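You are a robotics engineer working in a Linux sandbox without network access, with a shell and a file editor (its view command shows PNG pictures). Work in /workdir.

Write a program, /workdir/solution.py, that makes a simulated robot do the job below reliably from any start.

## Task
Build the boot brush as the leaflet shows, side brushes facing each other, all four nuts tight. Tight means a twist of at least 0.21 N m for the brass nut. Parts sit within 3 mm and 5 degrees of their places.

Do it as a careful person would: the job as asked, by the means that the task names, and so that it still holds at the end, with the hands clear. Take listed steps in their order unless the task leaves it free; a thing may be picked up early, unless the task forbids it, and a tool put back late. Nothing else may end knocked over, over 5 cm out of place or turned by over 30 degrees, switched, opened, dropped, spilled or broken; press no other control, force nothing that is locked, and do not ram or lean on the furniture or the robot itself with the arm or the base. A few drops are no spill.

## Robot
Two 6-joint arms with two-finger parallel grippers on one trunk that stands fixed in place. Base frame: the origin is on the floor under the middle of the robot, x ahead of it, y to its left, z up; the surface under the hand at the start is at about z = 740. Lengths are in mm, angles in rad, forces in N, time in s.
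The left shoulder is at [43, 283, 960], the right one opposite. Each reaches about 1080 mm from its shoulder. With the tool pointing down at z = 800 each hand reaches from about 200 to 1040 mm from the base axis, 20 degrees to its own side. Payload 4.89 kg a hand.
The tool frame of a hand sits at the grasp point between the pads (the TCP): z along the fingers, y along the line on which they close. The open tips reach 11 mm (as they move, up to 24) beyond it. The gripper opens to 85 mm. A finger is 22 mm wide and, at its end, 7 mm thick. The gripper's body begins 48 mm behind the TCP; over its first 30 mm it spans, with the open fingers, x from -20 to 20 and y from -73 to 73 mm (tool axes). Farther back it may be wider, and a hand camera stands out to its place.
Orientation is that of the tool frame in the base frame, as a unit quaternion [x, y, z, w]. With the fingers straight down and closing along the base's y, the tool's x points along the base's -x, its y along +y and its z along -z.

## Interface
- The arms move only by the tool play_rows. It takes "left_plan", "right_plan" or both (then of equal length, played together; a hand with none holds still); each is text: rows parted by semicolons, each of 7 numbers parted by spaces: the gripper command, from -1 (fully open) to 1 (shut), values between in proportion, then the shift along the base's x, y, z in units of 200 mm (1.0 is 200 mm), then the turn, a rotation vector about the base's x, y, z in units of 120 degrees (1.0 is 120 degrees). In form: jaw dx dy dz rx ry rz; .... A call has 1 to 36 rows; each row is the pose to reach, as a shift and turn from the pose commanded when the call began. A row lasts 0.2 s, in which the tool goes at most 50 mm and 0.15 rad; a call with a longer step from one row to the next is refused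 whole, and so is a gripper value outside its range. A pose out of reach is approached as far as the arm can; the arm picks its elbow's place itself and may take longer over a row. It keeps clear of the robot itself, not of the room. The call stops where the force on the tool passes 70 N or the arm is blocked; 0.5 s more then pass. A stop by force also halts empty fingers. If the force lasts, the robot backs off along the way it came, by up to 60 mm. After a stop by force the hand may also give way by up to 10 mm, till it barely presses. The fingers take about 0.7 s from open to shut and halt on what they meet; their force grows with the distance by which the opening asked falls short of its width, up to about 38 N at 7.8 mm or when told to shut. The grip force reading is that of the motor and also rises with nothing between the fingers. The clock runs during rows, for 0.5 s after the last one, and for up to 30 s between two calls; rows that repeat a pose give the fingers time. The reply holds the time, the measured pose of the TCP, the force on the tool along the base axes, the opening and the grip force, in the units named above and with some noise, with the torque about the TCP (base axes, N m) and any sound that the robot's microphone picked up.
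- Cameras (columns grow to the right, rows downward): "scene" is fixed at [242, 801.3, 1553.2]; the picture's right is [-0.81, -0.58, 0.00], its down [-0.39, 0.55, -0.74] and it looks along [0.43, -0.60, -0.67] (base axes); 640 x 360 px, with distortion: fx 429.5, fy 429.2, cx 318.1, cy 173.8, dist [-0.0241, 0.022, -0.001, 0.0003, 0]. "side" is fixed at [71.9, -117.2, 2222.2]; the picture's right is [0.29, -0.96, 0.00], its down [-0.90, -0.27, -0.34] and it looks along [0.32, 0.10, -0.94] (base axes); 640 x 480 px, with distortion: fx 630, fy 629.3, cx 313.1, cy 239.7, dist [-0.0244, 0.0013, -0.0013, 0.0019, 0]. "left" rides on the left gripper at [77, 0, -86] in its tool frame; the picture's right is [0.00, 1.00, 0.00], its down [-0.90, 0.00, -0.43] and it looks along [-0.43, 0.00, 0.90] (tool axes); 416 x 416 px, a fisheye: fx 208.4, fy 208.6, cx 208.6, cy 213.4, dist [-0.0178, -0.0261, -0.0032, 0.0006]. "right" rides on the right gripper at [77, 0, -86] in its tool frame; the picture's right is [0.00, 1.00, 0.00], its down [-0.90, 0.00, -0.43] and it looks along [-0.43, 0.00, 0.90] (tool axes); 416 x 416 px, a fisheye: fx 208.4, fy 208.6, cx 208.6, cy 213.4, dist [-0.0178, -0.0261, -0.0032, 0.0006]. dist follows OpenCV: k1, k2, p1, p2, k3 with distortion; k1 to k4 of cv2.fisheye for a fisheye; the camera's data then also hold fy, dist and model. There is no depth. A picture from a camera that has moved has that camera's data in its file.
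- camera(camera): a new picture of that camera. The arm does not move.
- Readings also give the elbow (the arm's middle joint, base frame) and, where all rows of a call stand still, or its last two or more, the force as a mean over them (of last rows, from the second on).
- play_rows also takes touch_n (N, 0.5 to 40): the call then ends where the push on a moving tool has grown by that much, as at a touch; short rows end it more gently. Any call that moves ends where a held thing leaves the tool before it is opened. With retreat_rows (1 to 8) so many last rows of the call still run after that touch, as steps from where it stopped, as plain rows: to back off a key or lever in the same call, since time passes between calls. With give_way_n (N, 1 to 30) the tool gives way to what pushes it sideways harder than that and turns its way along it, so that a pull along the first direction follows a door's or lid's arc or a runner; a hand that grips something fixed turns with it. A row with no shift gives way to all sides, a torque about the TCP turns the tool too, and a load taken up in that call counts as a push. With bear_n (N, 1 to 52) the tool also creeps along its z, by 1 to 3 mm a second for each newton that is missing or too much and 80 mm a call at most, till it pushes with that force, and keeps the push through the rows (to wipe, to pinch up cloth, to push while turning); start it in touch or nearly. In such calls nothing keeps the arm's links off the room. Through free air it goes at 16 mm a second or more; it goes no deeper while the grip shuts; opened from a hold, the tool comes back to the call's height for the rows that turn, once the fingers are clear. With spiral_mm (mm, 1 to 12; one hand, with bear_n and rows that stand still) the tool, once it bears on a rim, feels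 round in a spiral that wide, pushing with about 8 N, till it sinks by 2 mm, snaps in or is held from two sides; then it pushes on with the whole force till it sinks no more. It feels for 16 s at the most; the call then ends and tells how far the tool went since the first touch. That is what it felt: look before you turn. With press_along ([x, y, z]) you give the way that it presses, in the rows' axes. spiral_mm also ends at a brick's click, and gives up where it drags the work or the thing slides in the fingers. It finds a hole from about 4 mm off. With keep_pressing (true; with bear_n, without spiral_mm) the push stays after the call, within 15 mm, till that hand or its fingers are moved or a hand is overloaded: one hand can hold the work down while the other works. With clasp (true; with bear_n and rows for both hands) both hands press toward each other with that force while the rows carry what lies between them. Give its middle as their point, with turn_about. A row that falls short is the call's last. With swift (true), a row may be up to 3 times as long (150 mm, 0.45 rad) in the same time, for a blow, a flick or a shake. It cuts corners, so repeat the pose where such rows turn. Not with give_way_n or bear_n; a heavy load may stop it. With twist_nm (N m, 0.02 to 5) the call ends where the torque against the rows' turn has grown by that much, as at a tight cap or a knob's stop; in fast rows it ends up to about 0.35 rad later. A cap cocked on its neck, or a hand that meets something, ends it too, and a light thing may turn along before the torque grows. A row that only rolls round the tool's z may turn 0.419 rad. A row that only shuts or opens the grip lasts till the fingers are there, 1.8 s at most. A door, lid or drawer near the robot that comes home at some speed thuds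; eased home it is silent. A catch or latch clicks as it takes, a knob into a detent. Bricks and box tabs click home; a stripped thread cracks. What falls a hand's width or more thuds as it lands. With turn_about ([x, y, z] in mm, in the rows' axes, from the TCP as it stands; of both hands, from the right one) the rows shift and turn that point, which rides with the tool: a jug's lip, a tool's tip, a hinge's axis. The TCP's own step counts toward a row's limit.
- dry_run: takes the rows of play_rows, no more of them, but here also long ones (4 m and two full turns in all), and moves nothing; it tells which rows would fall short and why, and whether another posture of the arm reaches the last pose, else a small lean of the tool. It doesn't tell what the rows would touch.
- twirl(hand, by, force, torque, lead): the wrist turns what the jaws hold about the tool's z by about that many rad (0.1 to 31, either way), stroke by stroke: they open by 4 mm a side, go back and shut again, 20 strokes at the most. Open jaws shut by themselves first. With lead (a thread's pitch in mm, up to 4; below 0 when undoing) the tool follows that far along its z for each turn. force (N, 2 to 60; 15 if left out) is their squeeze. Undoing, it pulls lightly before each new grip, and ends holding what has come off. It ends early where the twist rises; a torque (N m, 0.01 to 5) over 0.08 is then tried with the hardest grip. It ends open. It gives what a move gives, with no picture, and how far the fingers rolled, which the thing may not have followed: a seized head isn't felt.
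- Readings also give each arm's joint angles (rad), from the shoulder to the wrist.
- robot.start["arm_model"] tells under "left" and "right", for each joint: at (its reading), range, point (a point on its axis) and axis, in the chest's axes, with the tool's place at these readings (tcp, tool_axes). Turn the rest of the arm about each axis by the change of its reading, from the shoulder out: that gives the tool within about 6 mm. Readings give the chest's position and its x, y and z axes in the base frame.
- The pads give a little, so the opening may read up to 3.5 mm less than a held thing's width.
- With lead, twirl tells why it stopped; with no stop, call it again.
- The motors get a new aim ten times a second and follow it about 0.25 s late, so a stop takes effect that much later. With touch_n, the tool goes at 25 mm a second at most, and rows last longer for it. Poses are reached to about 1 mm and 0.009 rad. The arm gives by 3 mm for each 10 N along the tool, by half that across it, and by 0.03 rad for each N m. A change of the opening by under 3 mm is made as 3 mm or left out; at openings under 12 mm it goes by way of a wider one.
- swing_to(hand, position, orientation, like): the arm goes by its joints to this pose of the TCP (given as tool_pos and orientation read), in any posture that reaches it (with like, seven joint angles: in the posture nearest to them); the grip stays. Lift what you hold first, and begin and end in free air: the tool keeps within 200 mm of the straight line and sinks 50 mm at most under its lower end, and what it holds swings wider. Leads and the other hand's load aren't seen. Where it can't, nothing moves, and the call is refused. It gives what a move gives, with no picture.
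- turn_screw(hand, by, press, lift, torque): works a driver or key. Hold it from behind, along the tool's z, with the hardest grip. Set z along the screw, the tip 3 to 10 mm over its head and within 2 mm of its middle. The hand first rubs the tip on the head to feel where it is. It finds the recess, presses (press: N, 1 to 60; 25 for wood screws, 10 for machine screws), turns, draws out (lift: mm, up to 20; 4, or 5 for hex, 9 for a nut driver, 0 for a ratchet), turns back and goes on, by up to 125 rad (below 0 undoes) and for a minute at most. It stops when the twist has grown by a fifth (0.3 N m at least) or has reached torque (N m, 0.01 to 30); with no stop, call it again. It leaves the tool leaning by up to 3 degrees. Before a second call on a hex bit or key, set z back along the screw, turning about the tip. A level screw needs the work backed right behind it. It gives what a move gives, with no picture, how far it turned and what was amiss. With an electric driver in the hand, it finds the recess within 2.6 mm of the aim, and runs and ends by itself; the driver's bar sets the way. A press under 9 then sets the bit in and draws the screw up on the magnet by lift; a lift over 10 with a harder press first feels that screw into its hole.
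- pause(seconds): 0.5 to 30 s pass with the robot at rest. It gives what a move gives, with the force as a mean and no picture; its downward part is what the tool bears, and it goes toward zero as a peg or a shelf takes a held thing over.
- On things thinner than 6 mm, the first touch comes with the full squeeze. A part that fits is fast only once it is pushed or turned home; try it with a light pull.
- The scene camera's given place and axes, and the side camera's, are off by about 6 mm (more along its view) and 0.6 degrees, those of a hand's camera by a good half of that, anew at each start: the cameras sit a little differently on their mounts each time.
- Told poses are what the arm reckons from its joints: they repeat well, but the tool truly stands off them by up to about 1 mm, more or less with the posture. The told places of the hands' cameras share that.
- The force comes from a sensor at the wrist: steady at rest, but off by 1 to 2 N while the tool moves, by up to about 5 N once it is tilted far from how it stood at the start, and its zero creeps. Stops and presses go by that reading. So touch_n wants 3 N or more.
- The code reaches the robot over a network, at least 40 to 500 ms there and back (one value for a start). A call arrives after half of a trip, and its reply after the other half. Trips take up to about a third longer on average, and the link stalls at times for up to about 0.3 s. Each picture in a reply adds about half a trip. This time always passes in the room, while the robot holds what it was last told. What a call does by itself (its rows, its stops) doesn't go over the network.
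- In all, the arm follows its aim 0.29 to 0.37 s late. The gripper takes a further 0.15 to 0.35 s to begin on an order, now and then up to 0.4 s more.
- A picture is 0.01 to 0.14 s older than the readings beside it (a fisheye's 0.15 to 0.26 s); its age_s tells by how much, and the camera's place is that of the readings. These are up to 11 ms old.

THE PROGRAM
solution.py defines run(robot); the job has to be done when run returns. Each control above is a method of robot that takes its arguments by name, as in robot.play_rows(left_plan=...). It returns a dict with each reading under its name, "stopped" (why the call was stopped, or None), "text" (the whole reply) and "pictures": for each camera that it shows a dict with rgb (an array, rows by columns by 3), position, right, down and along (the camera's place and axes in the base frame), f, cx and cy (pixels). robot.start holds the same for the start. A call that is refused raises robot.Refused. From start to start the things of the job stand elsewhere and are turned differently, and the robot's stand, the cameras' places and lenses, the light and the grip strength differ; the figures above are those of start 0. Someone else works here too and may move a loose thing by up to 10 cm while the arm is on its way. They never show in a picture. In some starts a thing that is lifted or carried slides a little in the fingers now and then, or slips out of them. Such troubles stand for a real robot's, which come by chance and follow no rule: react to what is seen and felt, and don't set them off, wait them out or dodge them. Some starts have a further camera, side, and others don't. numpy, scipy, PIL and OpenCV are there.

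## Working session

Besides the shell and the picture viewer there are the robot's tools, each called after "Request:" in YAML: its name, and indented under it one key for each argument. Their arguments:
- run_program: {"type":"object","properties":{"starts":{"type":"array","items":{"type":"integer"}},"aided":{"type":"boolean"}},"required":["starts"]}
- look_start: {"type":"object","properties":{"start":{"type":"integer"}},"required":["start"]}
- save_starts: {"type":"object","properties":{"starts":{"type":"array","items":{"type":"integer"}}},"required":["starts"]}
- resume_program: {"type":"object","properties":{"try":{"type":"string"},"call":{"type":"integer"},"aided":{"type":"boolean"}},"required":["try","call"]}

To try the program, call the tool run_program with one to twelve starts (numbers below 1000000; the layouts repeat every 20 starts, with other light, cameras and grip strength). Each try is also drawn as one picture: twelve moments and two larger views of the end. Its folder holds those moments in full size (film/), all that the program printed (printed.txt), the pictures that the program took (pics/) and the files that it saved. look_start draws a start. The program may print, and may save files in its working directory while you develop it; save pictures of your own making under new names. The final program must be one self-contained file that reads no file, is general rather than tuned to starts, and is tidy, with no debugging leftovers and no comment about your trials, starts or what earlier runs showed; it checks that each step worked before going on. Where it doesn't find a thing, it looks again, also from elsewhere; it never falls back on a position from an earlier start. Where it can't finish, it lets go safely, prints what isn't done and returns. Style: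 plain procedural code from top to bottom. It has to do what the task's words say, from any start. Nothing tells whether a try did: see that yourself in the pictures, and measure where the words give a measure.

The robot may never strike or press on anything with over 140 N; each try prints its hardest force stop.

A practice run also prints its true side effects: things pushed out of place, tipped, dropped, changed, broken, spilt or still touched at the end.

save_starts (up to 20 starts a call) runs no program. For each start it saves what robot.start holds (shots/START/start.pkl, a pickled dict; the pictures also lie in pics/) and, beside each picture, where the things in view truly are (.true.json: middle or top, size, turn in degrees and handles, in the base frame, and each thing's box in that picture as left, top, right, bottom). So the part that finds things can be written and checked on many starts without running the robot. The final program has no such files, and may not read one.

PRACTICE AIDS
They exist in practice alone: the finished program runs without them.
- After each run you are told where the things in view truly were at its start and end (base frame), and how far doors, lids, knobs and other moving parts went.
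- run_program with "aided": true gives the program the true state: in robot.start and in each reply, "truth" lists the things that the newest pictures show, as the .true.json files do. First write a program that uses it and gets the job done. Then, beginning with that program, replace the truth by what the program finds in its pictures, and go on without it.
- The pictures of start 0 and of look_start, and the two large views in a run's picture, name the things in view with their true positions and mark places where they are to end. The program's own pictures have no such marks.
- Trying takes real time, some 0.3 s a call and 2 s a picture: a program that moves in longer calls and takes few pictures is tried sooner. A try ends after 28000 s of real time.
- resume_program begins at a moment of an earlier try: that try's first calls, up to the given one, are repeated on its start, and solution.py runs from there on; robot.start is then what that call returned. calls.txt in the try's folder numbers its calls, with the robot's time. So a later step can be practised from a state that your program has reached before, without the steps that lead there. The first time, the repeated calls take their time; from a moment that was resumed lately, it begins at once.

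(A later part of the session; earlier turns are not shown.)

```bash
cd /workdir && cat src/20_vision.py
```

```text
# ---------------------------------------------------------------- pictures

def nominal_mount():
    """The hand camera's axes (right, down, along) and place in the hand's frame."""
    mount = frame(-77, 0, 86)
    mount[:3, :3] = [[0, 0.90316, 0.4293], [1, 0, 0], [0, 0.4293, -0.90316]]
    return mount


def make_view(arm, picture, hand, gap):
    """A hand camera's picture, its colours scaled so that the table looks alike in all."""
    rgb = picture["rgb"].astype(np.float32)
    red, green, blue = np.moveaxis(rgb, -1, 0)
    table = (blue > 1.12 * red + 6) & (green > red) & (blue > 50)
    if table.sum() > 500:
        rgb *= (TABLE_COLOUR / np.median(rgb[table], 0)).astype(np.float32)
    hand = hand.copy()
    axes = np.c_[picture["right"], picture["down"], picture["along"]]
    hand[:3, :3] = Rotation.from_matrix(axes @ nominal_mount()[:3, :3].T).as_matrix()
    return SimpleNamespace(
        arm=arm, rgb=rgb, hand=hand, gap=gap, held=[], dist=np.array(picture["dist"]),
        focal=np.array([picture["f"], picture["fy"]]), middle=np.array([picture["cx"], picture["cy"]]))


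def project(view, points):
    """Pixels of points that are given in the camera's frame."""
    across = norm(points[..., :2], axis=-1) + 1e-9
    angle = np.arctan2(across, points[..., 2])
    bend = np.polyval([*view.dist[::-1], 1], np.minimum(angle, 1.3) ** 2)
    return points[..., :2] * (angle * bend / across)[..., None] * view.focal + view.middle


def sample(image, pixels, mode=cv2.INTER_LINEAR):
    pixels = pixels.astype(np.float32)
    return cv2.remap(image, pixels[..., 0], pixels[..., 1], mode)


def in_picture(view, pixels):
    size = np.array(view.rgb.shape[1::-1])
    return norm(pixels - size / 2, axis=-1) < 0.47 * size.min()


def grown(boxes, by):
    return [(middle, half + by) for middle, half in boxes]


def finger_boxes(job, view):
    return boxes_at(inv(job.mount[view.arm]), grown(hand_boxes(view.gap), 1.5))


def own_boxes(job, view):
    """What the hand and its load put in the way of its camera, in the camera's frame."""
    return finger_boxes(job, view) + boxes_at(inv(job.mount[view.arm]), grown(view.held, 2))


def camera_pose(job, view):
    return view.hand @ job.mount[view.arm]


def materials(rgb):
    """For each material, how much each pixel looks like it, from 0 to 1."""
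    red, green, blue = np.moveaxis(rgb, -1, 0)
    total = red + green + blue + 6
    warm, yellow, light = (red - blue) / total, (green - (red + blue) / 2) / total, total / 3

    def over(value, low, high):
        return np.clip((value - low) / (high - low), 0, 1)

    wood = over(warm, 0.0, 0.08) * over(yellow, 0.04, 0.02)
    grey = over(warm, -0.11, -0.075) * over(warm, 0.09, 0.04)
    return {
        "table": over(warm, -0.06, -0.11) * over(light, 30, 50),
        "steel": grey * over(light, 100, 140),
        "paper": over(warm, -0.08, -0.04) * over(warm, 0.14, 0.09) * over(light, 90, 125),
        "brass": over(warm, 0.03, 0.12) * over(yellow, 0.015, 0.04),
        "beech": wood * over(yellow, -0.03, -0.015) * over(light, 70, 100),
        "board": wood * over(yellow, -0.005, -0.02) * over(light, 40, 58),
        "bristle": wood * over(warm, 0.1, 0.17) * over(light, 85, 62),
        "black": over(warm, -0.1, -0.05) * over(warm, 0.2, 0.13) * over(light, 60, 42),
        "hole": over(light, 60, 35),
    }


# ---------------------------------------------------------------- fitting a shape to its edges

def contour(edges, pose):
    """Where the edges run as the camera sees them, the way out from them, and which can show."""
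    corner, face, side = edges[:, :3], edges[:, 3:6], edges[:, 6:9]
    sight = unit(inv(pose)[:3, 3] - corner)
    facing, siding = ((normal * sight).sum(1, keepdims=True) for normal in (face, side))
    bulge = unit(np.where(facing * siding < 0, abs(siding) * face + abs(facing) * side, side))
    sharp = edges[:, 10:11] > 0
    shows = np.where(sharp, facing > 0.1, facing * siding < 0)
    return corner + edges[:, 11:] * (bulge - face - side), np.where(facing > 0, side, face), shows[:, 0]


def find_edges(view, shape, pose, blockers, reach):
    """Seek the shape's edges within reach pixels of where its pose in the camera puts them.

    Returns the points met, their pixels, the way out in the picture, and for all that were
    sought whether they were met and whether they bound the shape's length and its width.
    """
    edges = shape.edges
    points, outward, shows = contour(edges, pose)
    pixels = project(view, moved(pose, points))
    outside = moved(pose, edges[:, :3] + 1.2 * (edges[:, 3:6] + edges[:, 6:9]))
    shows &= in_picture(view, pixels) & ~hidden(outside, grown(boxes_at(pose, shape.boxes), -0.2))
    shows &= ~hidden(outside * np.where(edges[:, 9:10] == UNBLUE, 10, 1), blockers)
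    edges, points, outward, pixels = edges[shows], points[shows], outward[shows], pixels[shows]
    if not len(edges):
        return points, pixels, pixels, np.zeros((0, 3), bool)
    tangent, out = (unit(project(view, moved(pose, points + 0.1 * way)) - pixels)
                    for way in (np.cross(edges[:, 3:6], edges[:, 6:9]), outward))
    normal = tangent[:, ::-1] * [1, -1]
    normal *= np.sign((out * normal).sum(1))[:, None]

    blur = max(0.65, reach / 3.5)
    rim = int(10 * blur)
    steps = np.arange(-4 * reach - rim, 4 * reach + rim + 1) / 4
    grid = pixels[:, None] + normal[:, None] * steps[:, None]
    colours = sum(sample(view.rgb, grid + s * tangent[:, None], cv2.INTER_CUBIC) for s in (-0.7, 0.7)) / 2
    red, blue, shade = colours[..., 0], colours[..., 2], edges[:, 9:10].astype(int)
    profile = np.choose(shade, [red, red - 0.63 * blue, np.minimum(red, blue), -blue])
    fall = -4 * gaussian_filter1d(profile, 4 * blur, axis=1, order=1)
    before, after = np.roll(fall, 1, 1), np.roll(fall, -1, 1)
    table_beyond = np.roll(blue > 1.15 * red + 3, -int(4 * blur + 4), 1)
    peak = ((fall > before) & (fall >= after) & (fall * blur > 2.3) & (abs(steps) <= reach)
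            & (table_beyond | (shade != UNBLUE)))
    best = np.arange(len(edges)), (peak * fall / (1 + 0.7 * (steps / reach) ** 2)).argmax(1)
    offset = steps[best[1]] + ((before - after) / (8 * (before - 2 * fall + after) - 1e-9))[best]
    met, way = peak[best], abs(edges[:, 3:5] + edges[:, 6:8])
    return points[met], (pixels + normal * offset[:, None])[met], normal[met], np.c_[met, way > 0.6]


def fit_edges(views, shape, placing, blockers, spread, reaches):
    """Fit the parameters of placing(x, view), the shape's pose in that view's camera.

    spread is how far each parameter is expected to be from zero. Returns the
    parameters and the match: the share of the edges in view that were met within a pixel,
    lengthwise or across, whichever is less.
    """
    spread = np.array(spread, float)
    x = np.zeros(len(spread))
    for reach in reaches:
        found = [find_edges(view, shape, placing(x, view), blocks, reach)
                 for view, blocks in zip(views, blockers)]

        def misses(at):
            return np.concatenate([((project(view, moved(placing(at, view), points)) - pixels) * normal).sum(1)
                                   for view, (points, pixels, normal, _) in zip(views, found)])

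        miss = misses(x)
        slope = np.stack([(misses(x + d) - miss) / 1e-3 for d in np.diag(spread) * 1e-3], 1)
        step = np.zeros(len(x))
        for _ in range(6):
            weight = 1 / (1 + ((miss + slope @ step) / (0.25 * reach)) ** 2)
            step = -np.linalg.solve(slope.T @ (slope * weight[:, None]) + np.eye(len(x)),
                                    slope.T @ (miss * weight) + x / spread)
        x = x + step * spread
    met, *groups = np.concatenate([f[3] for f in found]).T
    met[met.copy()] = np.abs(misses(x)) < 1
    return x, min(met[group].sum() / max(6, group.sum()) for group in groups)


def boxes_of(things):
    return [part for thing in things if thing.holder is None for part in boxes_at(thing.pose, SHAPES[thing.kind].boxes)]


def others_than(job, *things):
    return [other for other in job.things if not any(other is thing for thing in things)]


def scene_boxes(job, without=()):
    return job.walls + boxes_of(others_than(job, *without))


def blockers_of(job, view, thing):
    others = grown(scene_boxes(job, [thing]), 1)
    return own_boxes(job, view) + boxes_at(inv(camera_pose(job, view)), others)


def fit_standing(job, views, thing, reaches=(7, 4, 2.5, 1.5, 1.5), spread=(10, 10, 0.05, 0.15)):
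    """Refine the place and heading of a thing that stands level. Returns its pose and the match."""
    def placing(x, view):
        return inv(camera_pose(job, view)) @ frame(*x[:3]) @ thing.pose @ frame(yaw=x[3])

    x, match = fit_edges(views, SHAPES[thing.kind], placing,
                         [blockers_of(job, view, thing) for view in views], spread, reaches)
    return frame(*x[:3]) @ thing.pose @ frame(yaw=x[3]), match


def fit_held(job, view, thing):
    """The pose in the hand of a thing just gripped: the fingers centre it, but not along their width."""
    def placing(x, _):
        return inv(job.mount[view.arm]) @ frame(*x) @ thing.pose

    x, _ = fit_edges([view], SHAPES[thing.kind], placing, [finger_boxes(job, view)],
                     (2, 0.1, 0.05, 0.002), (5, 2.5, 1.5, 1.5))
    return frame(*x) @ thing.pose


def fit_mount(job, views, base):
    """Fit the base's pose together with the true seat of the camera that took the views."""
    arm = views[0].arm

    def placing(x, view):
        return inv(camera_pose(job, view) @ frame(*x[4:])) @ frame(*x[:3]) @ base.pose @ frame(yaw=x[3])

    x, match = fit_edges(views, SHAPES["base"], placing, [blockers_of(job, view, base) for view in views],
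                         [10, 10, 5, 0.1, 3, 3, 3, 0.007, 0.007, 0.007], (9, 6, 4, 2.5, 1.5, 1.5))
    return frame(*x[:3]) @ base.pose @ frame(yaw=x[3]), job.mount[arm] @ frame(*x[4:]), match


# ---------------------------------------------------------------- finding things

CELL = 2.5
GRID = np.meshgrid(np.arange(180, 1100, CELL), np.arange(-780, 820, CELL))


def plan_maps(job, views, height):
    """Maps of each material at this height over the table, and of where the air is free."""
    xs, ys = GRID[0][0], GRID[1][:, 0]
    grid = np.stack([*GRID, np.full(GRID[0].shape, job.table + height)], -1)
    sums, weights = {}, np.full(grid.shape[:2], 1e-3, np.float32)
    free = np.zeros(grid.shape[:2], np.float32)
    for view in views:
        camera = camera_pose(job, view)
        near = np.s_[slice(*np.searchsorted(ys, camera[1, 3] + np.array([-420, 420]))),
                     slice(*np.searchsorted(xs, camera[0, 3] + np.array([-420, 420])))]
        points = moved(inv(camera), grid[near])
        pixels = project(view, points)
        steep = (camera[2, 3] - job.table - height) / norm(points, axis=-1)
        weight = sample(view.clear, pixels) * np.clip((steep - 0.66) / 0.34, 0, 1) ** 2
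        for name, likeness in view.materials.items():
            seen = sample(likeness, pixels)
            sums.setdefault(name, np.zeros_like(free))[near] += weight * seen
            if name == "table":
                free[near] = np.maximum(free[near], seen * (weight > 0.02))
        weights[near] += weight
    return {name: total / weights for name, total in sums.items()}, free


def silhouette(view, boxes):
    """The pixels that boxes given in the camera's frame cover."""
    covered = np.zeros(view.rgb.shape[:2], np.uint8)
    for part in boxes:
        cv2.fillConvexPoly(covered, cv2.convexHull(project(view, skin([part], 20)).round().astype(np.int32)), 1)
    return covered > 0


def mark_materials(job, view):
    """Add to a view the materials that it shows and the pixels that the hand leaves clear."""
    view.materials = materials(cv2.GaussianBlur(view.rgb, (0, 0), 0.6))
    rows, columns = np.indices(view.rgb.shape[:2])
    clear = in_picture(view, np.stack([columns, rows], -1)) & ~silhouette(view, own_boxes(job, view))
    view.clear = clear.astype(np.float32)


def stencil(rectangles, yaw, x, y, margin):
    """How far each of the cells x, y lies in the rectangles, grown by the margin and turned by yaw."""
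    along, across = x * np.cos(yaw) + y * np.sin(yaw), y * np.cos(yaw) - x * np.sin(yaw)
    inside = [np.minimum.reduce([along - x0, x1 - along, across - y0, y1 - across])
              for x0, x1, y0, y1 in rectangles]
    return np.clip((np.max(inside, 0) + margin) / CELL + 0.5, 0, 1).astype(np.float32)


def candidates(maps, shape):
    """The places where the maps look most like the shape from above: score, x, y, yaw."""
    rectangles = [face[1] for face in shape.faces]
    radius = int(max(np.hypot(max(-r[0], r[1]), max(-r[2], r[3])) for r in rectangles) / CELL) + 7
    cells = np.meshgrid(*[np.arange(-radius, radius + 1) * CELL] * 2)
    free = maps[min(face[2] for face in shape.faces)][1]
    best, best_yaw = np.zeros_like(free), np.zeros_like(free)

    def mean_under(image, mask):
        return np.maximum(cv2.filter2D(image, -1, mask / mask.sum(), borderType=cv2.BORDER_CONSTANT), 0)

    for yaw in np.radians(shape.yaws):
        shares = [mean_under(maps[height][0][material], stencil([bounds], yaw, *cells, -1.5))
                  for material, bounds, height in shape.faces]
        score = np.sqrt(np.min(shares, 0) * np.mean(shares, 0))
        if all(face[0] != "table" for face in shape.faces):
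            score *= mean_under(free, stencil(rectangles, yaw, *cells, 10) - stencil(rectangles, yaw, *cells, 2.5)) ** 2
        best_yaw[score > best] = yaw
        best = np.maximum(best, score)
    found = []
    for _ in range(shape.count + 3):
        at = np.unravel_index(best.argmax(), best.shape)
        x, y = GRID[0][at], GRID[1][at]
        found.append((best[at], x, y, best_yaw[at]))
        best *= 1 - stencil(rectangles, best_yaw[at], GRID[0] - x, GRID[1] - y, 10)
    return found


def nearest_views(job, views, pose, count=3):
    return sorted(views, key=lambda view: norm((camera_pose(job, view) @ frame(z=80) - pose)[:2, 3]))[:count]


def overlaps(job, thing):
    """Whether the thing would stand inside another one."""
    others = scene_boxes(job, [thing])
    return distance(skin(boxes_at(thing.pose, grown(SHAPES[thing.kind].boxes, -2)), 6), others) < 0


def missing(job, kind):
    return SHAPES[kind].count - sum(thing.kind == kind for thing in job.things)


def new_thing(kind, pose):
    """A thing in the room; while a hand holds it, its pose is given in that hand's frame.

    Its lie tells which way up it rests, and is None as long as that is in doubt.
    """
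    return SimpleNamespace(kind=kind, pose=pose, lie="upright", holder=None, seat=None, home=None, width=None)


def forget(job, thing):
    job.things = others_than(job, thing)


def put_at(job, thing, pose):
    """Note a thing's new pose; what is built on the base goes along with it."""
    if thing is job.base:
        for other in job.things:
            if other.seat is not None:
                other.pose = pose @ inv(thing.pose) @ other.pose
    thing.pose = pose


def find_base(job, views):
    """Note where the views show the base. Returns whether they do."""
    shape, fits, before = SHAPES["base"], [], job.base.pose
    for _, x, y, yaw in candidates({BOARD_TOP: plan_maps(job, views, BOARD_TOP)}, shape):
        for flip in shape.flips:
            put_at(job, job.base, frame(x, y, job.table, yaw) @ flip)
            fits.append(fit_standing(job, nearest_views(job, views, job.base.pose), job.base))
    pose, match = max(fits, key=lambda fit: fit[1])
    put_at(job, job.base, pose if match > 0.35 else before)
    return match > 0.35


def check_things(job, views):
    """Forget the loose things that the views do not show upright in their places."""
    for thing in job.things:
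        if thing is not job.base and thing.seat is None:
            thing.pose, match = fit_standing(job, nearest_views(job, views, thing.pose), thing)
            if match < 0.5 or thing.lie != "upright":
                forget(job, thing)


def find_standing(job, views, kinds):
    """Add the missing things of these kinds that the views show standing upright."""
    shapes = {kind: SHAPES[kind] for kind in kinds if missing(job, kind)}
    maps = {height: plan_maps(job, views, height)
            for height in {face[2] for shape in shapes.values() for face in shape.faces}}
    found = []
    for kind, shape in shapes.items():
        for score, x, y, yaw in candidates(maps, shape):
            for flip in shape.flips:
                thing = new_thing(kind, frame(x, y, job.table, yaw) @ flip)
                if score > 0.1 and not overlaps(job, thing):
                    thing.pose, match = fit_standing(job, nearest_views(job, views, thing.pose), thing)
                    found.append((match * score ** 0.3, thing))
    for merit, thing in sorted(found, key=lambda entry: -entry[0]):
        if merit > 0.35 and missing(job, thing.kind) and not overlaps(job, thing):
            job.things.append(thing)


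def find_table(job, views):
    """Note the table top as a box, and the room beyond its ends and its far edge as walls."""
    seen = (plan_maps(job, views, 0)[0]["table"] > 0.7).astype(np.uint8)
    _, labels, sizes, _ = cv2.connectedComponentsWithStats(cv2.erode(seen, np.ones((5, 5), np.uint8)))
    top = labels == 1 + sizes[1:, cv2.CC_STAT_AREA].argmax()
    middle, size, degrees = cv2.minAreaRect(np.c_[GRID[0][top], GRID[1][top]].astype(np.float32))
    quarters = round(degrees / 90)
    x, y = np.roll(size, quarters) / 2
    pose = frame(*middle, job.table, np.radians(degrees - 90 * quarters))
    job.top = boxes_at(pose, [box(-x, x, -y, y, -20, 0)])
    job.walls = boxes_at(pose, [box(x + 25, x + 600, -y - 600, y + 600, 0, 1000)]
                         + [box(-x - 500, x + 25, s * (y + 100), s * (y + 600), 0, 1000) for s in (-1, 1)])
```

```bash
cd /workdir && cat src/25_fallen.py src/30_motion.py
```

```text
# ---------------------------------------------------------------- finding a part that has fallen
# It may lie in any way, so it is painted over the pictures, piece by piece, till it covers what they show.

def block(x, y0, y1, z0, z1):
    return np.array([(a, b, c) for a in (-x, x) for b in (y0, y1) for c in (z0, z1)], float)


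def drum(x, radius, z0, z1):
    return np.concatenate([circle(x, 0, z, radius, 0, 12)[:, :3] for z in (z0, z1)])


# The corners and the material of each convex piece, in their order along the axis that is given first.
PIECES = {
    "sole brush": (2, [(block(55, -18, 18, 0, 14), "beech"), (block(50, -16.5, 16.5, 14, 40), "bristle")]),
    "heel bar": (2, [(drum(x, 3, 0, 0), "hole") for x in (-45, 45)] + [(block(60, -8, 8, 0, 33), "steel")]),
    "cheek": (1, [(block(70, -16, -1, 0, 105), "beech"), (block(70, -1, 16, 0, 45), "beech")]
              + [(block(20, -1, 16, 45, 105) + (x, 0, 0), "beech") for x in (-50, 50)]),
    "side brush": (1, [(block(36, -6, 6, 0, 59), "board"), (block(25, 6, 38, 4, 55), "black")]),
    "top rail": (2, [(block(70, -16, 16, 0, 8), "steel")]),
    "nut": (2, [(drum(0, 8.5, 0, 4), "brass"), (drum(0, 14.7, 4, 14), "brass")]),
}
CORNERS = {kind: np.concatenate([corners for corners, _ in pieces]) for kind, (_, pieces) in PIECES.items()}
WOODS = {"beech", "board", "bristle"}
TAKEN_FOR = {"sole brush": WOODS, "cheek": WOODS, "side brush": {"board", "bristle", "black"}, "nut": {"brass"},
             "heel bar": {"steel"}, "top rail": {"steel"}, "leaflet": WOODS | {"steel", "black", "brass"}}
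LIES = {"upright": frame(), "upside down": frame(roll=np.pi),
        "face up": frame(roll=np.pi / 2), "face down": frame(roll=-np.pi / 2),
        "on one end": frame(pitch=np.pi / 2), "on the other end": frame(pitch=-np.pi / 2)}
PATCH = np.meshgrid(*[np.arange(-125, 126, 1.25)] * 2)


def middle_of(kind):
    return (CORNERS[kind].min(0) + CORNERS[kind].max(0)) / 2


def size_of(kind):
    return np.ptp(CORNERS[kind], axis=0)


def heights_of(kind, pose):
    return moved(pose, CORNERS[kind])[:, 2]


def lie_of(pose):
    return max(LIES, key=lambda lie: LIES[lie][2, :3] @ pose[2, :3])


def laid(kind, turn, x, y, z):
    """The part's pose when it is turned so, with its middle over x, y and its lowest point at z."""
    pose = turn @ frame(*-middle_of(kind))
    return frame(x - turn[0, 3], y - turn[1, 3], z - heights_of(kind, pose).min()) @ pose


def flipped(kind, pose, axis):
    """The pose after a half turn about one of the part's own axes through its middle."""
    return pose @ frame(*middle_of(kind), *np.eye(3)[2 - axis] * np.pi) @ frame(*-middle_of(kind))


def evidence(job, view, thing):
    """For each material of a part, how far each pixel speaks for or against the part showing there."""
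    def covered(boxes, by):
        return silhouette(view, boxes_at(inv(camera_pose(job, view)), grown(boxes, by)))

    like, others, (board, *studs) = view.materials, others_than(job, thing, job.base), boxes_of([job.base])
    open_view = (view.clear > 0) & covered(job.top, -4) & ~covered(studs, 2)
    taken, on_board = covered(boxes_of(others), 1.5), covered([board], -2)
    on_table = ~taken & ~covered([board], 2.5)
    signs = {}
    for name in {name for _, name in PIECES[thing.kind][1]}:
        alike = covered(boxes_of(other for other in others if name in TAKEN_FOR[other.kind]), 3)
        signs[name] = open_view * (3 * like[name] if name == "hole" else np.select(
            [taken, on_board, on_table],
            [~alike * like[name] ** 2 / 2, like[name] - like["board"], (1 - like["table"]) * (0.4 + 0.6 * like[name]) - like["table"]]))
    return signs


def stare(job, view, thing):
    """The evidence of a view, redrawn as if the camera were aimed at the thing: that camera, its range, the evidence."""
    into, aim = inv(camera_pose(job, view)), np.eye(4)
    sight = moved(into @ thing.pose, middle_of(thing.kind))
    aim[:3, :3] = Rotation.align_vectors([sight], [(0, 0, 1)])[0].as_matrix()
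    pixels = project(view, moved(aim, np.dstack([*PATCH, np.full(PATCH[0].shape, norm(sight))])))
    return inv(aim) @ into, norm(sight), {name: sample(sign, pixels) for name, sign in evidence(job, view, thing).items()}


def cover(stares, kind, pose):
    """The area in mm2 that speaks for the part having this pose, less what speaks against it, as a mean of the views."""
    axis, pieces = PIECES[kind]
    total = 0.0
    for into, reach, signs in stares:
        canvas, seen = np.zeros(PATCH[0].shape, np.uint8), into @ pose
        order = -1 if seen[:3, axis] @ seen[:3, 3] > 0 else 1
        for number, (corners, name) in list(enumerate(pieces, 1))[::order]:
            points = moved(seen, corners)
            spots = ((points[:, :2] * reach / points[:, 2:] + 125) * 16 / 1.25).astype(np.int32)
            if name == "steel":
                cv2.fillConvexPoly(canvas, cv2.convexHull(spots), 0, shift=4)
                spots = spots[np.argsort(corners @ pose[2, :3])[-4:]]
            cv2.fillConvexPoly(canvas, cv2.convexHull(spots), number, shift=4)
        total += sum(signs[name][canvas == number].sum() for number, (_, name) in enumerate(pieces, 1))
    return total * 1.25 ** 2 / len(stares)


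def nudge(stares, kind, pose, steps, floor=None):
    """Shift and turn the pose while that makes it cover more; it may also lean and rise if a floor is given."""
    lever, longest = norm(size_of(kind)) / 2, pose[:2, np.argmax(norm(pose[:2, :3], axis=0) * size_of(kind))]
    spot = frame(*moved(pose, middle_of(kind)), np.arctan2(longest[1], longest[0]))
    x, ways = np.array([0, 0, 0, heights_of(kind, pose).min(), 0, 0]), np.eye(6)[:6 if floor else 3]

    def posed(at):
        shift = spot @ frame(*at[:2], 0, *at[[2, 4, 5]] / lever)
        return laid(kind, shift @ inv(spot) @ pose, *shift[:2, 3], max(at[3], floor or 0))

    best = cover(stares, kind, pose)
    for step in steps:
        for _ in range(12):
            before = best
            for shift in np.r_[ways, -ways] * step:
                score = cover(stares, kind, posed(x + shift))
                if score > best:
                    best, x = score, x + shift
            if best == before:
                break
    return best, posed(x)


def fit_fallen(job, views, thing):
    """How a part lies that is near the thing's pose. Returns the match, 1 being a full view of it, and the pose."""
    kind, stares = thing.kind, [stare(job, view, thing) for view in views]
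    x, y, _ = moved(thing.pose, middle_of(kind))
    below = scene_boxes(job, [thing])
    grounds = [job.table + h for h in (BOARD_TOP, BOARD_TOP + 40) if distance(np.array([[x, y, job.table + h - 5]]), below) < 8]
    level = []
    for ground in [job.table] + grounds:
        for lie in LIES.values():
            poses = [laid(kind, frame(yaw=yaw) @ lie, x, y, ground) for yaw in np.arange(24) * np.pi / 12]
            best = np.argmax([cover(stares, kind, pose) for pose in poses])
            level += [nudge(stares, kind, poses[(best + k) % 24], (8, 3)) for k in (0, 6, 12, 18)]
    fits = []
    for _, pose in sorted(level, key=lambda fit: -fit[0])[:6]:
        fits.append(nudge(stares, kind, pose, (1.5, 0.6)))
        area, pose = nudge(stares, kind, pose, (5, 2, 0.8), job.table)
        propped = distance(skin(boxes_at(pose, SHAPES[kind].boxes), 6), below) < 6
        fits.append((area - (1.5 if propped else 5) * np.sqrt(abs(area)), pose))
    _, pose = max(fits, key=lambda fit: fit[0])
    area, pose = max((nudge(stares, kind, turned, (0.6, 0.3)) for turned in
                      [pose] + [flipped(kind, pose, axis) for axis in range(3)]), key=lambda fit: fit[0])
    return area / np.prod(size_of(kind)) ** (2 / 3), pose


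def turns_left(kind, lie):
    """How many quarter turns it takes to stand a part up from this lie."""
    if lie == "upright" or (lie == "upside down" and kind in ("side brush", "top rail")):
        return 0
    if (kind, lie) == ("cheek", "face down"):
        return 3
    return 1 if "end" in lie or ("face" in lie and kind in ("cheek", "side brush", "nut")) else 2


def settle_lie(job, views, thing):
    """Name the way in which a part lies, and square its pose up with the table unless it is propped on something."""
    kind, pose = thing.kind, thing.pose
    if kind == "nut":
        pose = pose @ frame(yaw=np.arctan2(pose[2, 1], pose[2, 0]))
    if lie_of(pose) == "upside down" and not turns_left(kind, "upside down"):
        pose = flipped(kind, pose, 1)
    lie, (x, y, _) = lie_of(pose), moved(pose, middle_of(kind))
    thing.lie, thing.pose = lie, laid(kind, frame(yaw=coords(pose @ inv(LIES[lie]))[3]) @ LIES[lie], x, y, job.table)
    if LIES[lie][2, :3] @ pose[2, :3] < 0.99 or heights_of(kind, pose).min() > job.table + 4 or overlaps(job, thing):
        thing.lie, thing.pose = "propped", pose
    elif kind == "nut" and "end" not in lie:
        thing.pose = frame(x, y, job.table)
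        wheel_lower_by = job.table - fit_standing(job, views, thing, spread=(3, 3, 4, 0.01))[0][2, 3]
        thing.lie = "upside down" if wheel_lower_by > 2.8 else "upright"
        thing.pose = laid(kind, LIES[thing.lie], x, y, job.table)


def sightings(job, views, kind):
    """The places where the views show most of a part's materials that no known thing accounts for."""
    marked, found, size = [], [], size_of(kind)
    for view in views:
        signs = [sign for name, sign in evidence(job, view, new_thing(kind, None)).items() if name != "hole"]
        marked.append(SimpleNamespace(**{**vars(view), "materials": {
            "table": view.materials["table"], "part": np.max(signs, 0).clip(0) ** 2}}))
    maps = [plan_maps(job, marked, height) for height in (6, 18, 33, 50, 75)]
    score = np.max([cv2.GaussianBlur(shares["part"] * (1 - free), (0, 0), np.median(size) / 3 / CELL)
                    for shares, free in maps], 0)
    while len(found) < 3 and score.max() > 0.02:
        at = np.unravel_index(score.argmax(), score.shape)
        found.append((GRID[0][at], GRID[1][at]))
        score *= np.hypot(GRID[0] - GRID[0][at], GRID[1] - GRID[1][at]) > max(50, 0.7 * size.max())
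    return found


def find_fallen(job, views):
    """Add the missing parts that the views show in any lie, the plainest first."""
    while True:
        things = [new_thing(kind, laid(kind, frame(), x, y, job.table))
                  for kind in PIECES if missing(job, kind) for x, y in sightings(job, views, kind)]
        fits = [(*fit_fallen(job, nearest_views(job, views, thing.pose, 4), thing), thing) for thing in things]
        match, pose, thing = max(fits, key=lambda fit: fit[0], default=(0, None, None))
        if match < 0.15:
            return
        thing.pose, thing.lie = pose, None
        job.things.append(thing)


# ---------------------------------------------------------------- moving the arms

class Trouble(Exception):
    """A step did not work out."""


def hand_pose(job, arm):
    pose = frame(*job.read[arm + "_tool_pos"])
    pose[:3, :3] = Rotation.from_quat(job.read[arm + "_orientation"]).as_matrix() @ np.diag([-1.0, 1, -1])
    return pose


def gap_of(job, arm):
    return job.read[arm + "_finger_gap"]


def play(job, arm, poses, **options):
    """Play the poses as rows. Returns why the robot stopped short, or None."""
    for first in range(0, len(poses), 20):
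        aim, rows = job.aim[arm], []
        for pose in poses[first:first + 20]:
            turn = Rotation.from_matrix(pose[:3, :3] @ aim[:3, :3].T).as_rotvec() / (2 * np.pi / 3)
            rows.append(" ".join(f"{v:.5f}" for v in (job.jaw[arm], *(pose - aim)[:3, 3] / 200, *turn)))
        job.read = job.robot.play_rows(**{arm + "_plan": ";".join(rows)}, **options)
        job.aim[arm] = hand_pose(job, arm) if job.read["stopped"] else pose
        load = held_by(job, arm)
        if load and gap_of(job, arm) < load.width - 6:
            forget(job, load)
            raise Trouble(f"the {load.kind} slipped out of the {arm} hand")
        if job.read["stopped"]:
            return job.read["stopped"]
    return None


def set_gap(job, arm, gap):
    """Open the fingers to this gap; at 0 they shut with their whole force."""
    job.jaw[arm] = float(np.clip(1 - gap / 42.6, -1, 1))
    play(job, arm, [job.aim[arm]])


def azimuth(arm, position):
    """The direction in which the arm stretches to hold its hand over this position."""
    x, y = position[0] - 60, position[1] - ARMS[arm] * 420
    return np.arctan2(y, x) + ARMS[arm] * np.arcsin(min(1, 133 / np.hypot(x, y)))


def wrist_of(pose):
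    return moved(pose, (0, 0, 242))


def wrist_turn(arm, pose):
    return wrap(coords(pose)[3] - azimuth(arm, wrist_of(pose)))


def tilt_of(pose):
    return np.arccos(np.clip(pose[2, 2], -1, 1))


def between(arm, start, end, step=45.0):
    """Row poses along the straight line, the wrist turning within its range."""
    a, b = coords(start), coords(end)
    for row, pose in ((a, start), (b, end)):
        row[3] = wrist_turn(arm, pose) + azimuth(arm, wrist_of(pose)) - azimuth(arm, row)

    def rows(count):
        return [row + (0, 0, 0, azimuth(arm, row), 0, 0) for row in np.linspace(a, b, count + 1)]

    swing = 20 * np.abs(np.diff(rows(20), axis=0))[:, 3:].sum(1).max()
    return [frame(*row) for row in rows(int(max(norm(b[:3] - a[:3]) / step, swing / 0.13)) + 1)[1:]]


def move(job, arm, *goals, step=45.0, rest=0):
    """Go through the goals in straight lines, through air that should be free."""
    poses = [job.aim[arm]]
    for goal in goals:
        if len(poses) == 1 or not np.allclose(goal, poses[-1]):
            poses += between(arm, poses[-1], goal, step)
    stopped = play(job, arm, poses[1:] + poses[-1:] * rest)
    if stopped or norm((hand_pose(job, arm) - poses[-1])[:3, 3]) > 4:
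        job.aim[arm] = hand_pose(job, arm)
        raise Trouble(f"the {arm} hand did not get through: {stopped or 'out of reach'}")


def held_by(job, arm):
    return next((thing for thing in job.things if thing.holder == arm), None)


def load_boxes(job, arm):
    thing = held_by(job, arm)
    return boxes_at(thing.pose, SHAPES[thing.kind].boxes) if thing else []


def take_view(job, arm, settle=False):
    if settle:
        play(job, arm, [job.aim[arm]] * 2)
    picture = job.robot.camera(camera=arm)["pictures"][arm]
    view = make_view(arm, picture, hand_pose(job, arm), gap_of(job, arm))
    view.held = load_boxes(job, arm)
    return view


# ---------------------------------------------------------------- keeping clear

SURVEY_HEIGHT, TALLEST_PART = 315.0, 105.0
SURVEY_SHIFTS = [(0, 0), (70, 110), (-110, -60)]


UPPER_ARM, FOREARM = 425.0, 392.0


def arm_frames(arm, pose):
    """For this pose of the hand: the plane in which the arm stretches, and the wrist's frame, x away from the forearm."""
    plane = frame(60, ARMS[arm] * 420, 960, azimuth(arm, wrist_of(pose)))
    along = unit(np.cross(plane[:3, 1], pose[:3, 2]))
    wrist = np.eye(4)
    wrist[:3] = np.c_[along, plane[:3, 1], np.cross(along, plane[:3, 1]), wrist_of(pose)]
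    return plane, wrist


def forearm_end(arm, pose):
    """How far out from the shoulder and how far above it the forearm ends."""
    plane, wrist = arm_frames(arm, pose)
    return moved(inv(plane) @ wrist, (-100, 0, 0))[[0, 2]]


def stretch(arm, pose):
    return norm(forearm_end(arm, pose))


def in_reach(arm, pose, spare=15):
    """Whether the arm can take this pose, clear of its own shoulder and of the other arm."""
    tilt, ends = tilt_of(pose), np.array([pose[:2, 3], wrist_of(pose)[:2]]) * (1, ARMS[arm])
    return (tilt < 0.96 and 145 + 30 * tilt + spare < stretch(arm, pose) < UPPER_ARM + FOREARM - spare
            and abs(wrist_turn(arm, pose)) < 2.85 - 0.15 * tilt and (ends > (200, -310)).all()
            and norm(ends[1] - (60, 420)) > 235 + spare and norm(ends - (60, -420), axis=1).min() > 325 + spare)


@lru_cache
def finger_skin(gap):
    return skin(hand_boxes(gap), 6)


def hand_skin(gap, load=()):
    return np.r_[finger_skin(gap), skin([*load, *WRIST_BOXES], 8)]


WRIST_SKIN = skin([box(-160, 45, -55, 55, -60, 58), box(-160, -45, 55, 180, -60, 58)], 15)
FOREARM_SKIN = skin([box(-FOREARM, 0, -48, 48, -48, 48), box(-FOREARM - 60, -FOREARM + 60, -200, 50, -62, 62)], 15)


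def arm_skin(arm, pose):
    """Points all over the wrist, the forearm and the elbow."""
    (plane, wrist), (x, z), mirror = arm_frames(arm, pose), forearm_end(arm, pose), (1, ARMS[arm], 1)
    bend = np.arccos(np.clip((x * x + z * z + FOREARM ** 2 - UPPER_ARM ** 2) / (2 * FOREARM * np.hypot(x, z)), -1, 1))
    forearm = plane @ frame(x, 0, z, pitch=bend - np.arctan2(z, x))
    return np.r_[moved(wrist, WRIST_SKIN * mirror), moved(forearm, FOREARM_SKIN * mirror)]


def least_gap(points, obstacles, least):
    """The least distance of the points from the obstacles, if that is less than the one given."""
    low, high = points.min(0), points.max(0)
    for middle, half in obstacles:
        extent = np.abs(middle[:3, :3]) @ half + max(least, 0)
        if (middle[:3, 3] + extent > low).all() and (middle[:3, 3] - extent < high).all():
            near = points[(np.abs(points - middle[:3, 3]) < extent).all(1)]
            if len(near):
                least = min(least, distance(near, [(middle, half)]))
    return least


def clearance(job, arm, pose, points, obstacles):
    """How far the hand's points and the arm keep from the obstacles, 40 at most."""
    return least_gap(moved(pose, points), obstacles, least_gap(arm_skin(arm, pose), obstacles + job.top, 48) - 8)


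def at_height(pose, z):
    return raised(pose, z - pose[2, 3])


def lowest_level(job, arm, start, end, low, points):
    """The lowest height from low up at which the hand gets from start to end with room to spare."""
    obstacles = scene_boxes(job) + job.top
    if norm((end - start)[:2, 3]) > 120:
        obstacles.append(box(0, 1500, -1000, 1000, job.table, job.table + TALLEST_PART))
    for z in np.arange(low, job.table + 480, 15):
        way = between(arm, at_height(start, z), at_height(end, z), 25)
        if not all(in_reach(arm, pose, 5) for pose in [at_height(start, z), *way]):
            break
        if all(clearance(job, arm, pose, points, obstacles) > 20 for pose in way):
            return z
    return None


def follow(job, arm, way, rest):
    """Go along the way; a load is lifted slowly to its first point."""
    if held_by(job, arm) and way[0][2, 3] > job.aim[arm][2, 3] + 1:
        move(job, arm, way[0], step=18)
    move(job, arm, *way, rest=rest)


def travel(job, arm, goal, rest=0):
    """Go up, across and down to the goal, if need be by way of a place nearer to the robot."""
    start, points = job.aim[arm], hand_skin(gap_of(job, arm), load_boxes(job, arm))
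    if norm((goal - start)[:2]) < 1.5:
        return move(job, arm, goal, rest=rest)
    z = lowest_level(job, arm, start, goal, max(start[2, 3], goal[2, 3]), points)
    if z:
        return follow(job, arm, [at_height(start, z), at_height(goal, z), goal], rest)
    for x in (650, 500, 380):
        for y in (start[1, 3], goal[1, 3], ARMS[arm] * 250):
            hub = frame(x, y, 0, azimuth(arm, (x, y)) + (wrist_turn(arm, start) + wrist_turn(arm, goal)) / 2)
            z = lowest_level(job, arm, start, hub, start[2, 3], points)
            then = z and lowest_level(job, arm, hub, goal, goal[2, 3], points)
            if then:
                return follow(job, arm, [at_height(start, z), at_height(hub, z), at_height(hub, then),
                                         at_height(goal, then), goal], rest)
    raise Trouble(f"no clear way for the {arm} hand")


def rise(job, arm):
    """Take the hand straight up, as far toward the height for looking round as it can go."""
    start = job.aim[arm]
    for z in np.arange(job.table + SURVEY_HEIGHT, start[2, 3], -15):
        if in_reach(arm, at_height(start, z), 5):
            return move(job, arm, at_height(start, z), step=20)


def park(job, arm):
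    goal = frame(370, ARMS[arm] * 500, job.table + SURVEY_HEIGHT)
    if norm((job.aim[arm] - goal)[:3, 3]) > 5:
        travel(job, arm, goal)


def make_room(job, arm):
    """Take the other hand out of this one's way."""
    park(job, next(other for other in ARMS if other != arm))


def give_of(job, arm):
    """How far the hand is held up above where it is told to be: a measure of how hard it bears."""
    return (hand_pose(job, arm) - job.aim[arm])[2, 3]


def lower(job, arm, goal, force, step=2.0):
    """Go slowly down to the goal, or till the hand bears on something. Returns how far above the goal it stays."""
    for _ in range(8):
        if not play(job, arm, between(arm, job.aim[arm], goal, step), touch_n=force):
            break
        play(job, arm, [at_height(job.aim[arm], max(job.aim[arm][2, 3] - 3.5, goal[2, 3]))] * 2)
        if give_of(job, arm) > 1.6:
            break
    z = hand_pose(job, arm)[2, 3]
    if give_of(job, arm) > 1:
        play(job, arm, [at_height(job.aim[arm], z - 0.4)])
    return z - goal[2, 3]


def land(job, arm, goal, points, within):
    """Come down on the goal again and again till these points of the hand are within so much of it."""
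    aim = goal
    for attempt in range(10):
        move(job, arm, *[raised(aim, 3)] * (attempt > 0), aim, rest=1)
        miss = (moved(hand_pose(job, arm), points) - moved(goal, points))[:, :2]
        if norm(miss, axis=1).max() < within * (1 + 0.1 * attempt):
            break
        error = coords(hand_pose(job, arm)) - coords(goal)
        aim = frame(*(coords(aim) - 0.4 * np.r_[error[:2], 0, wrap(error[3]), 0, 0]))
```

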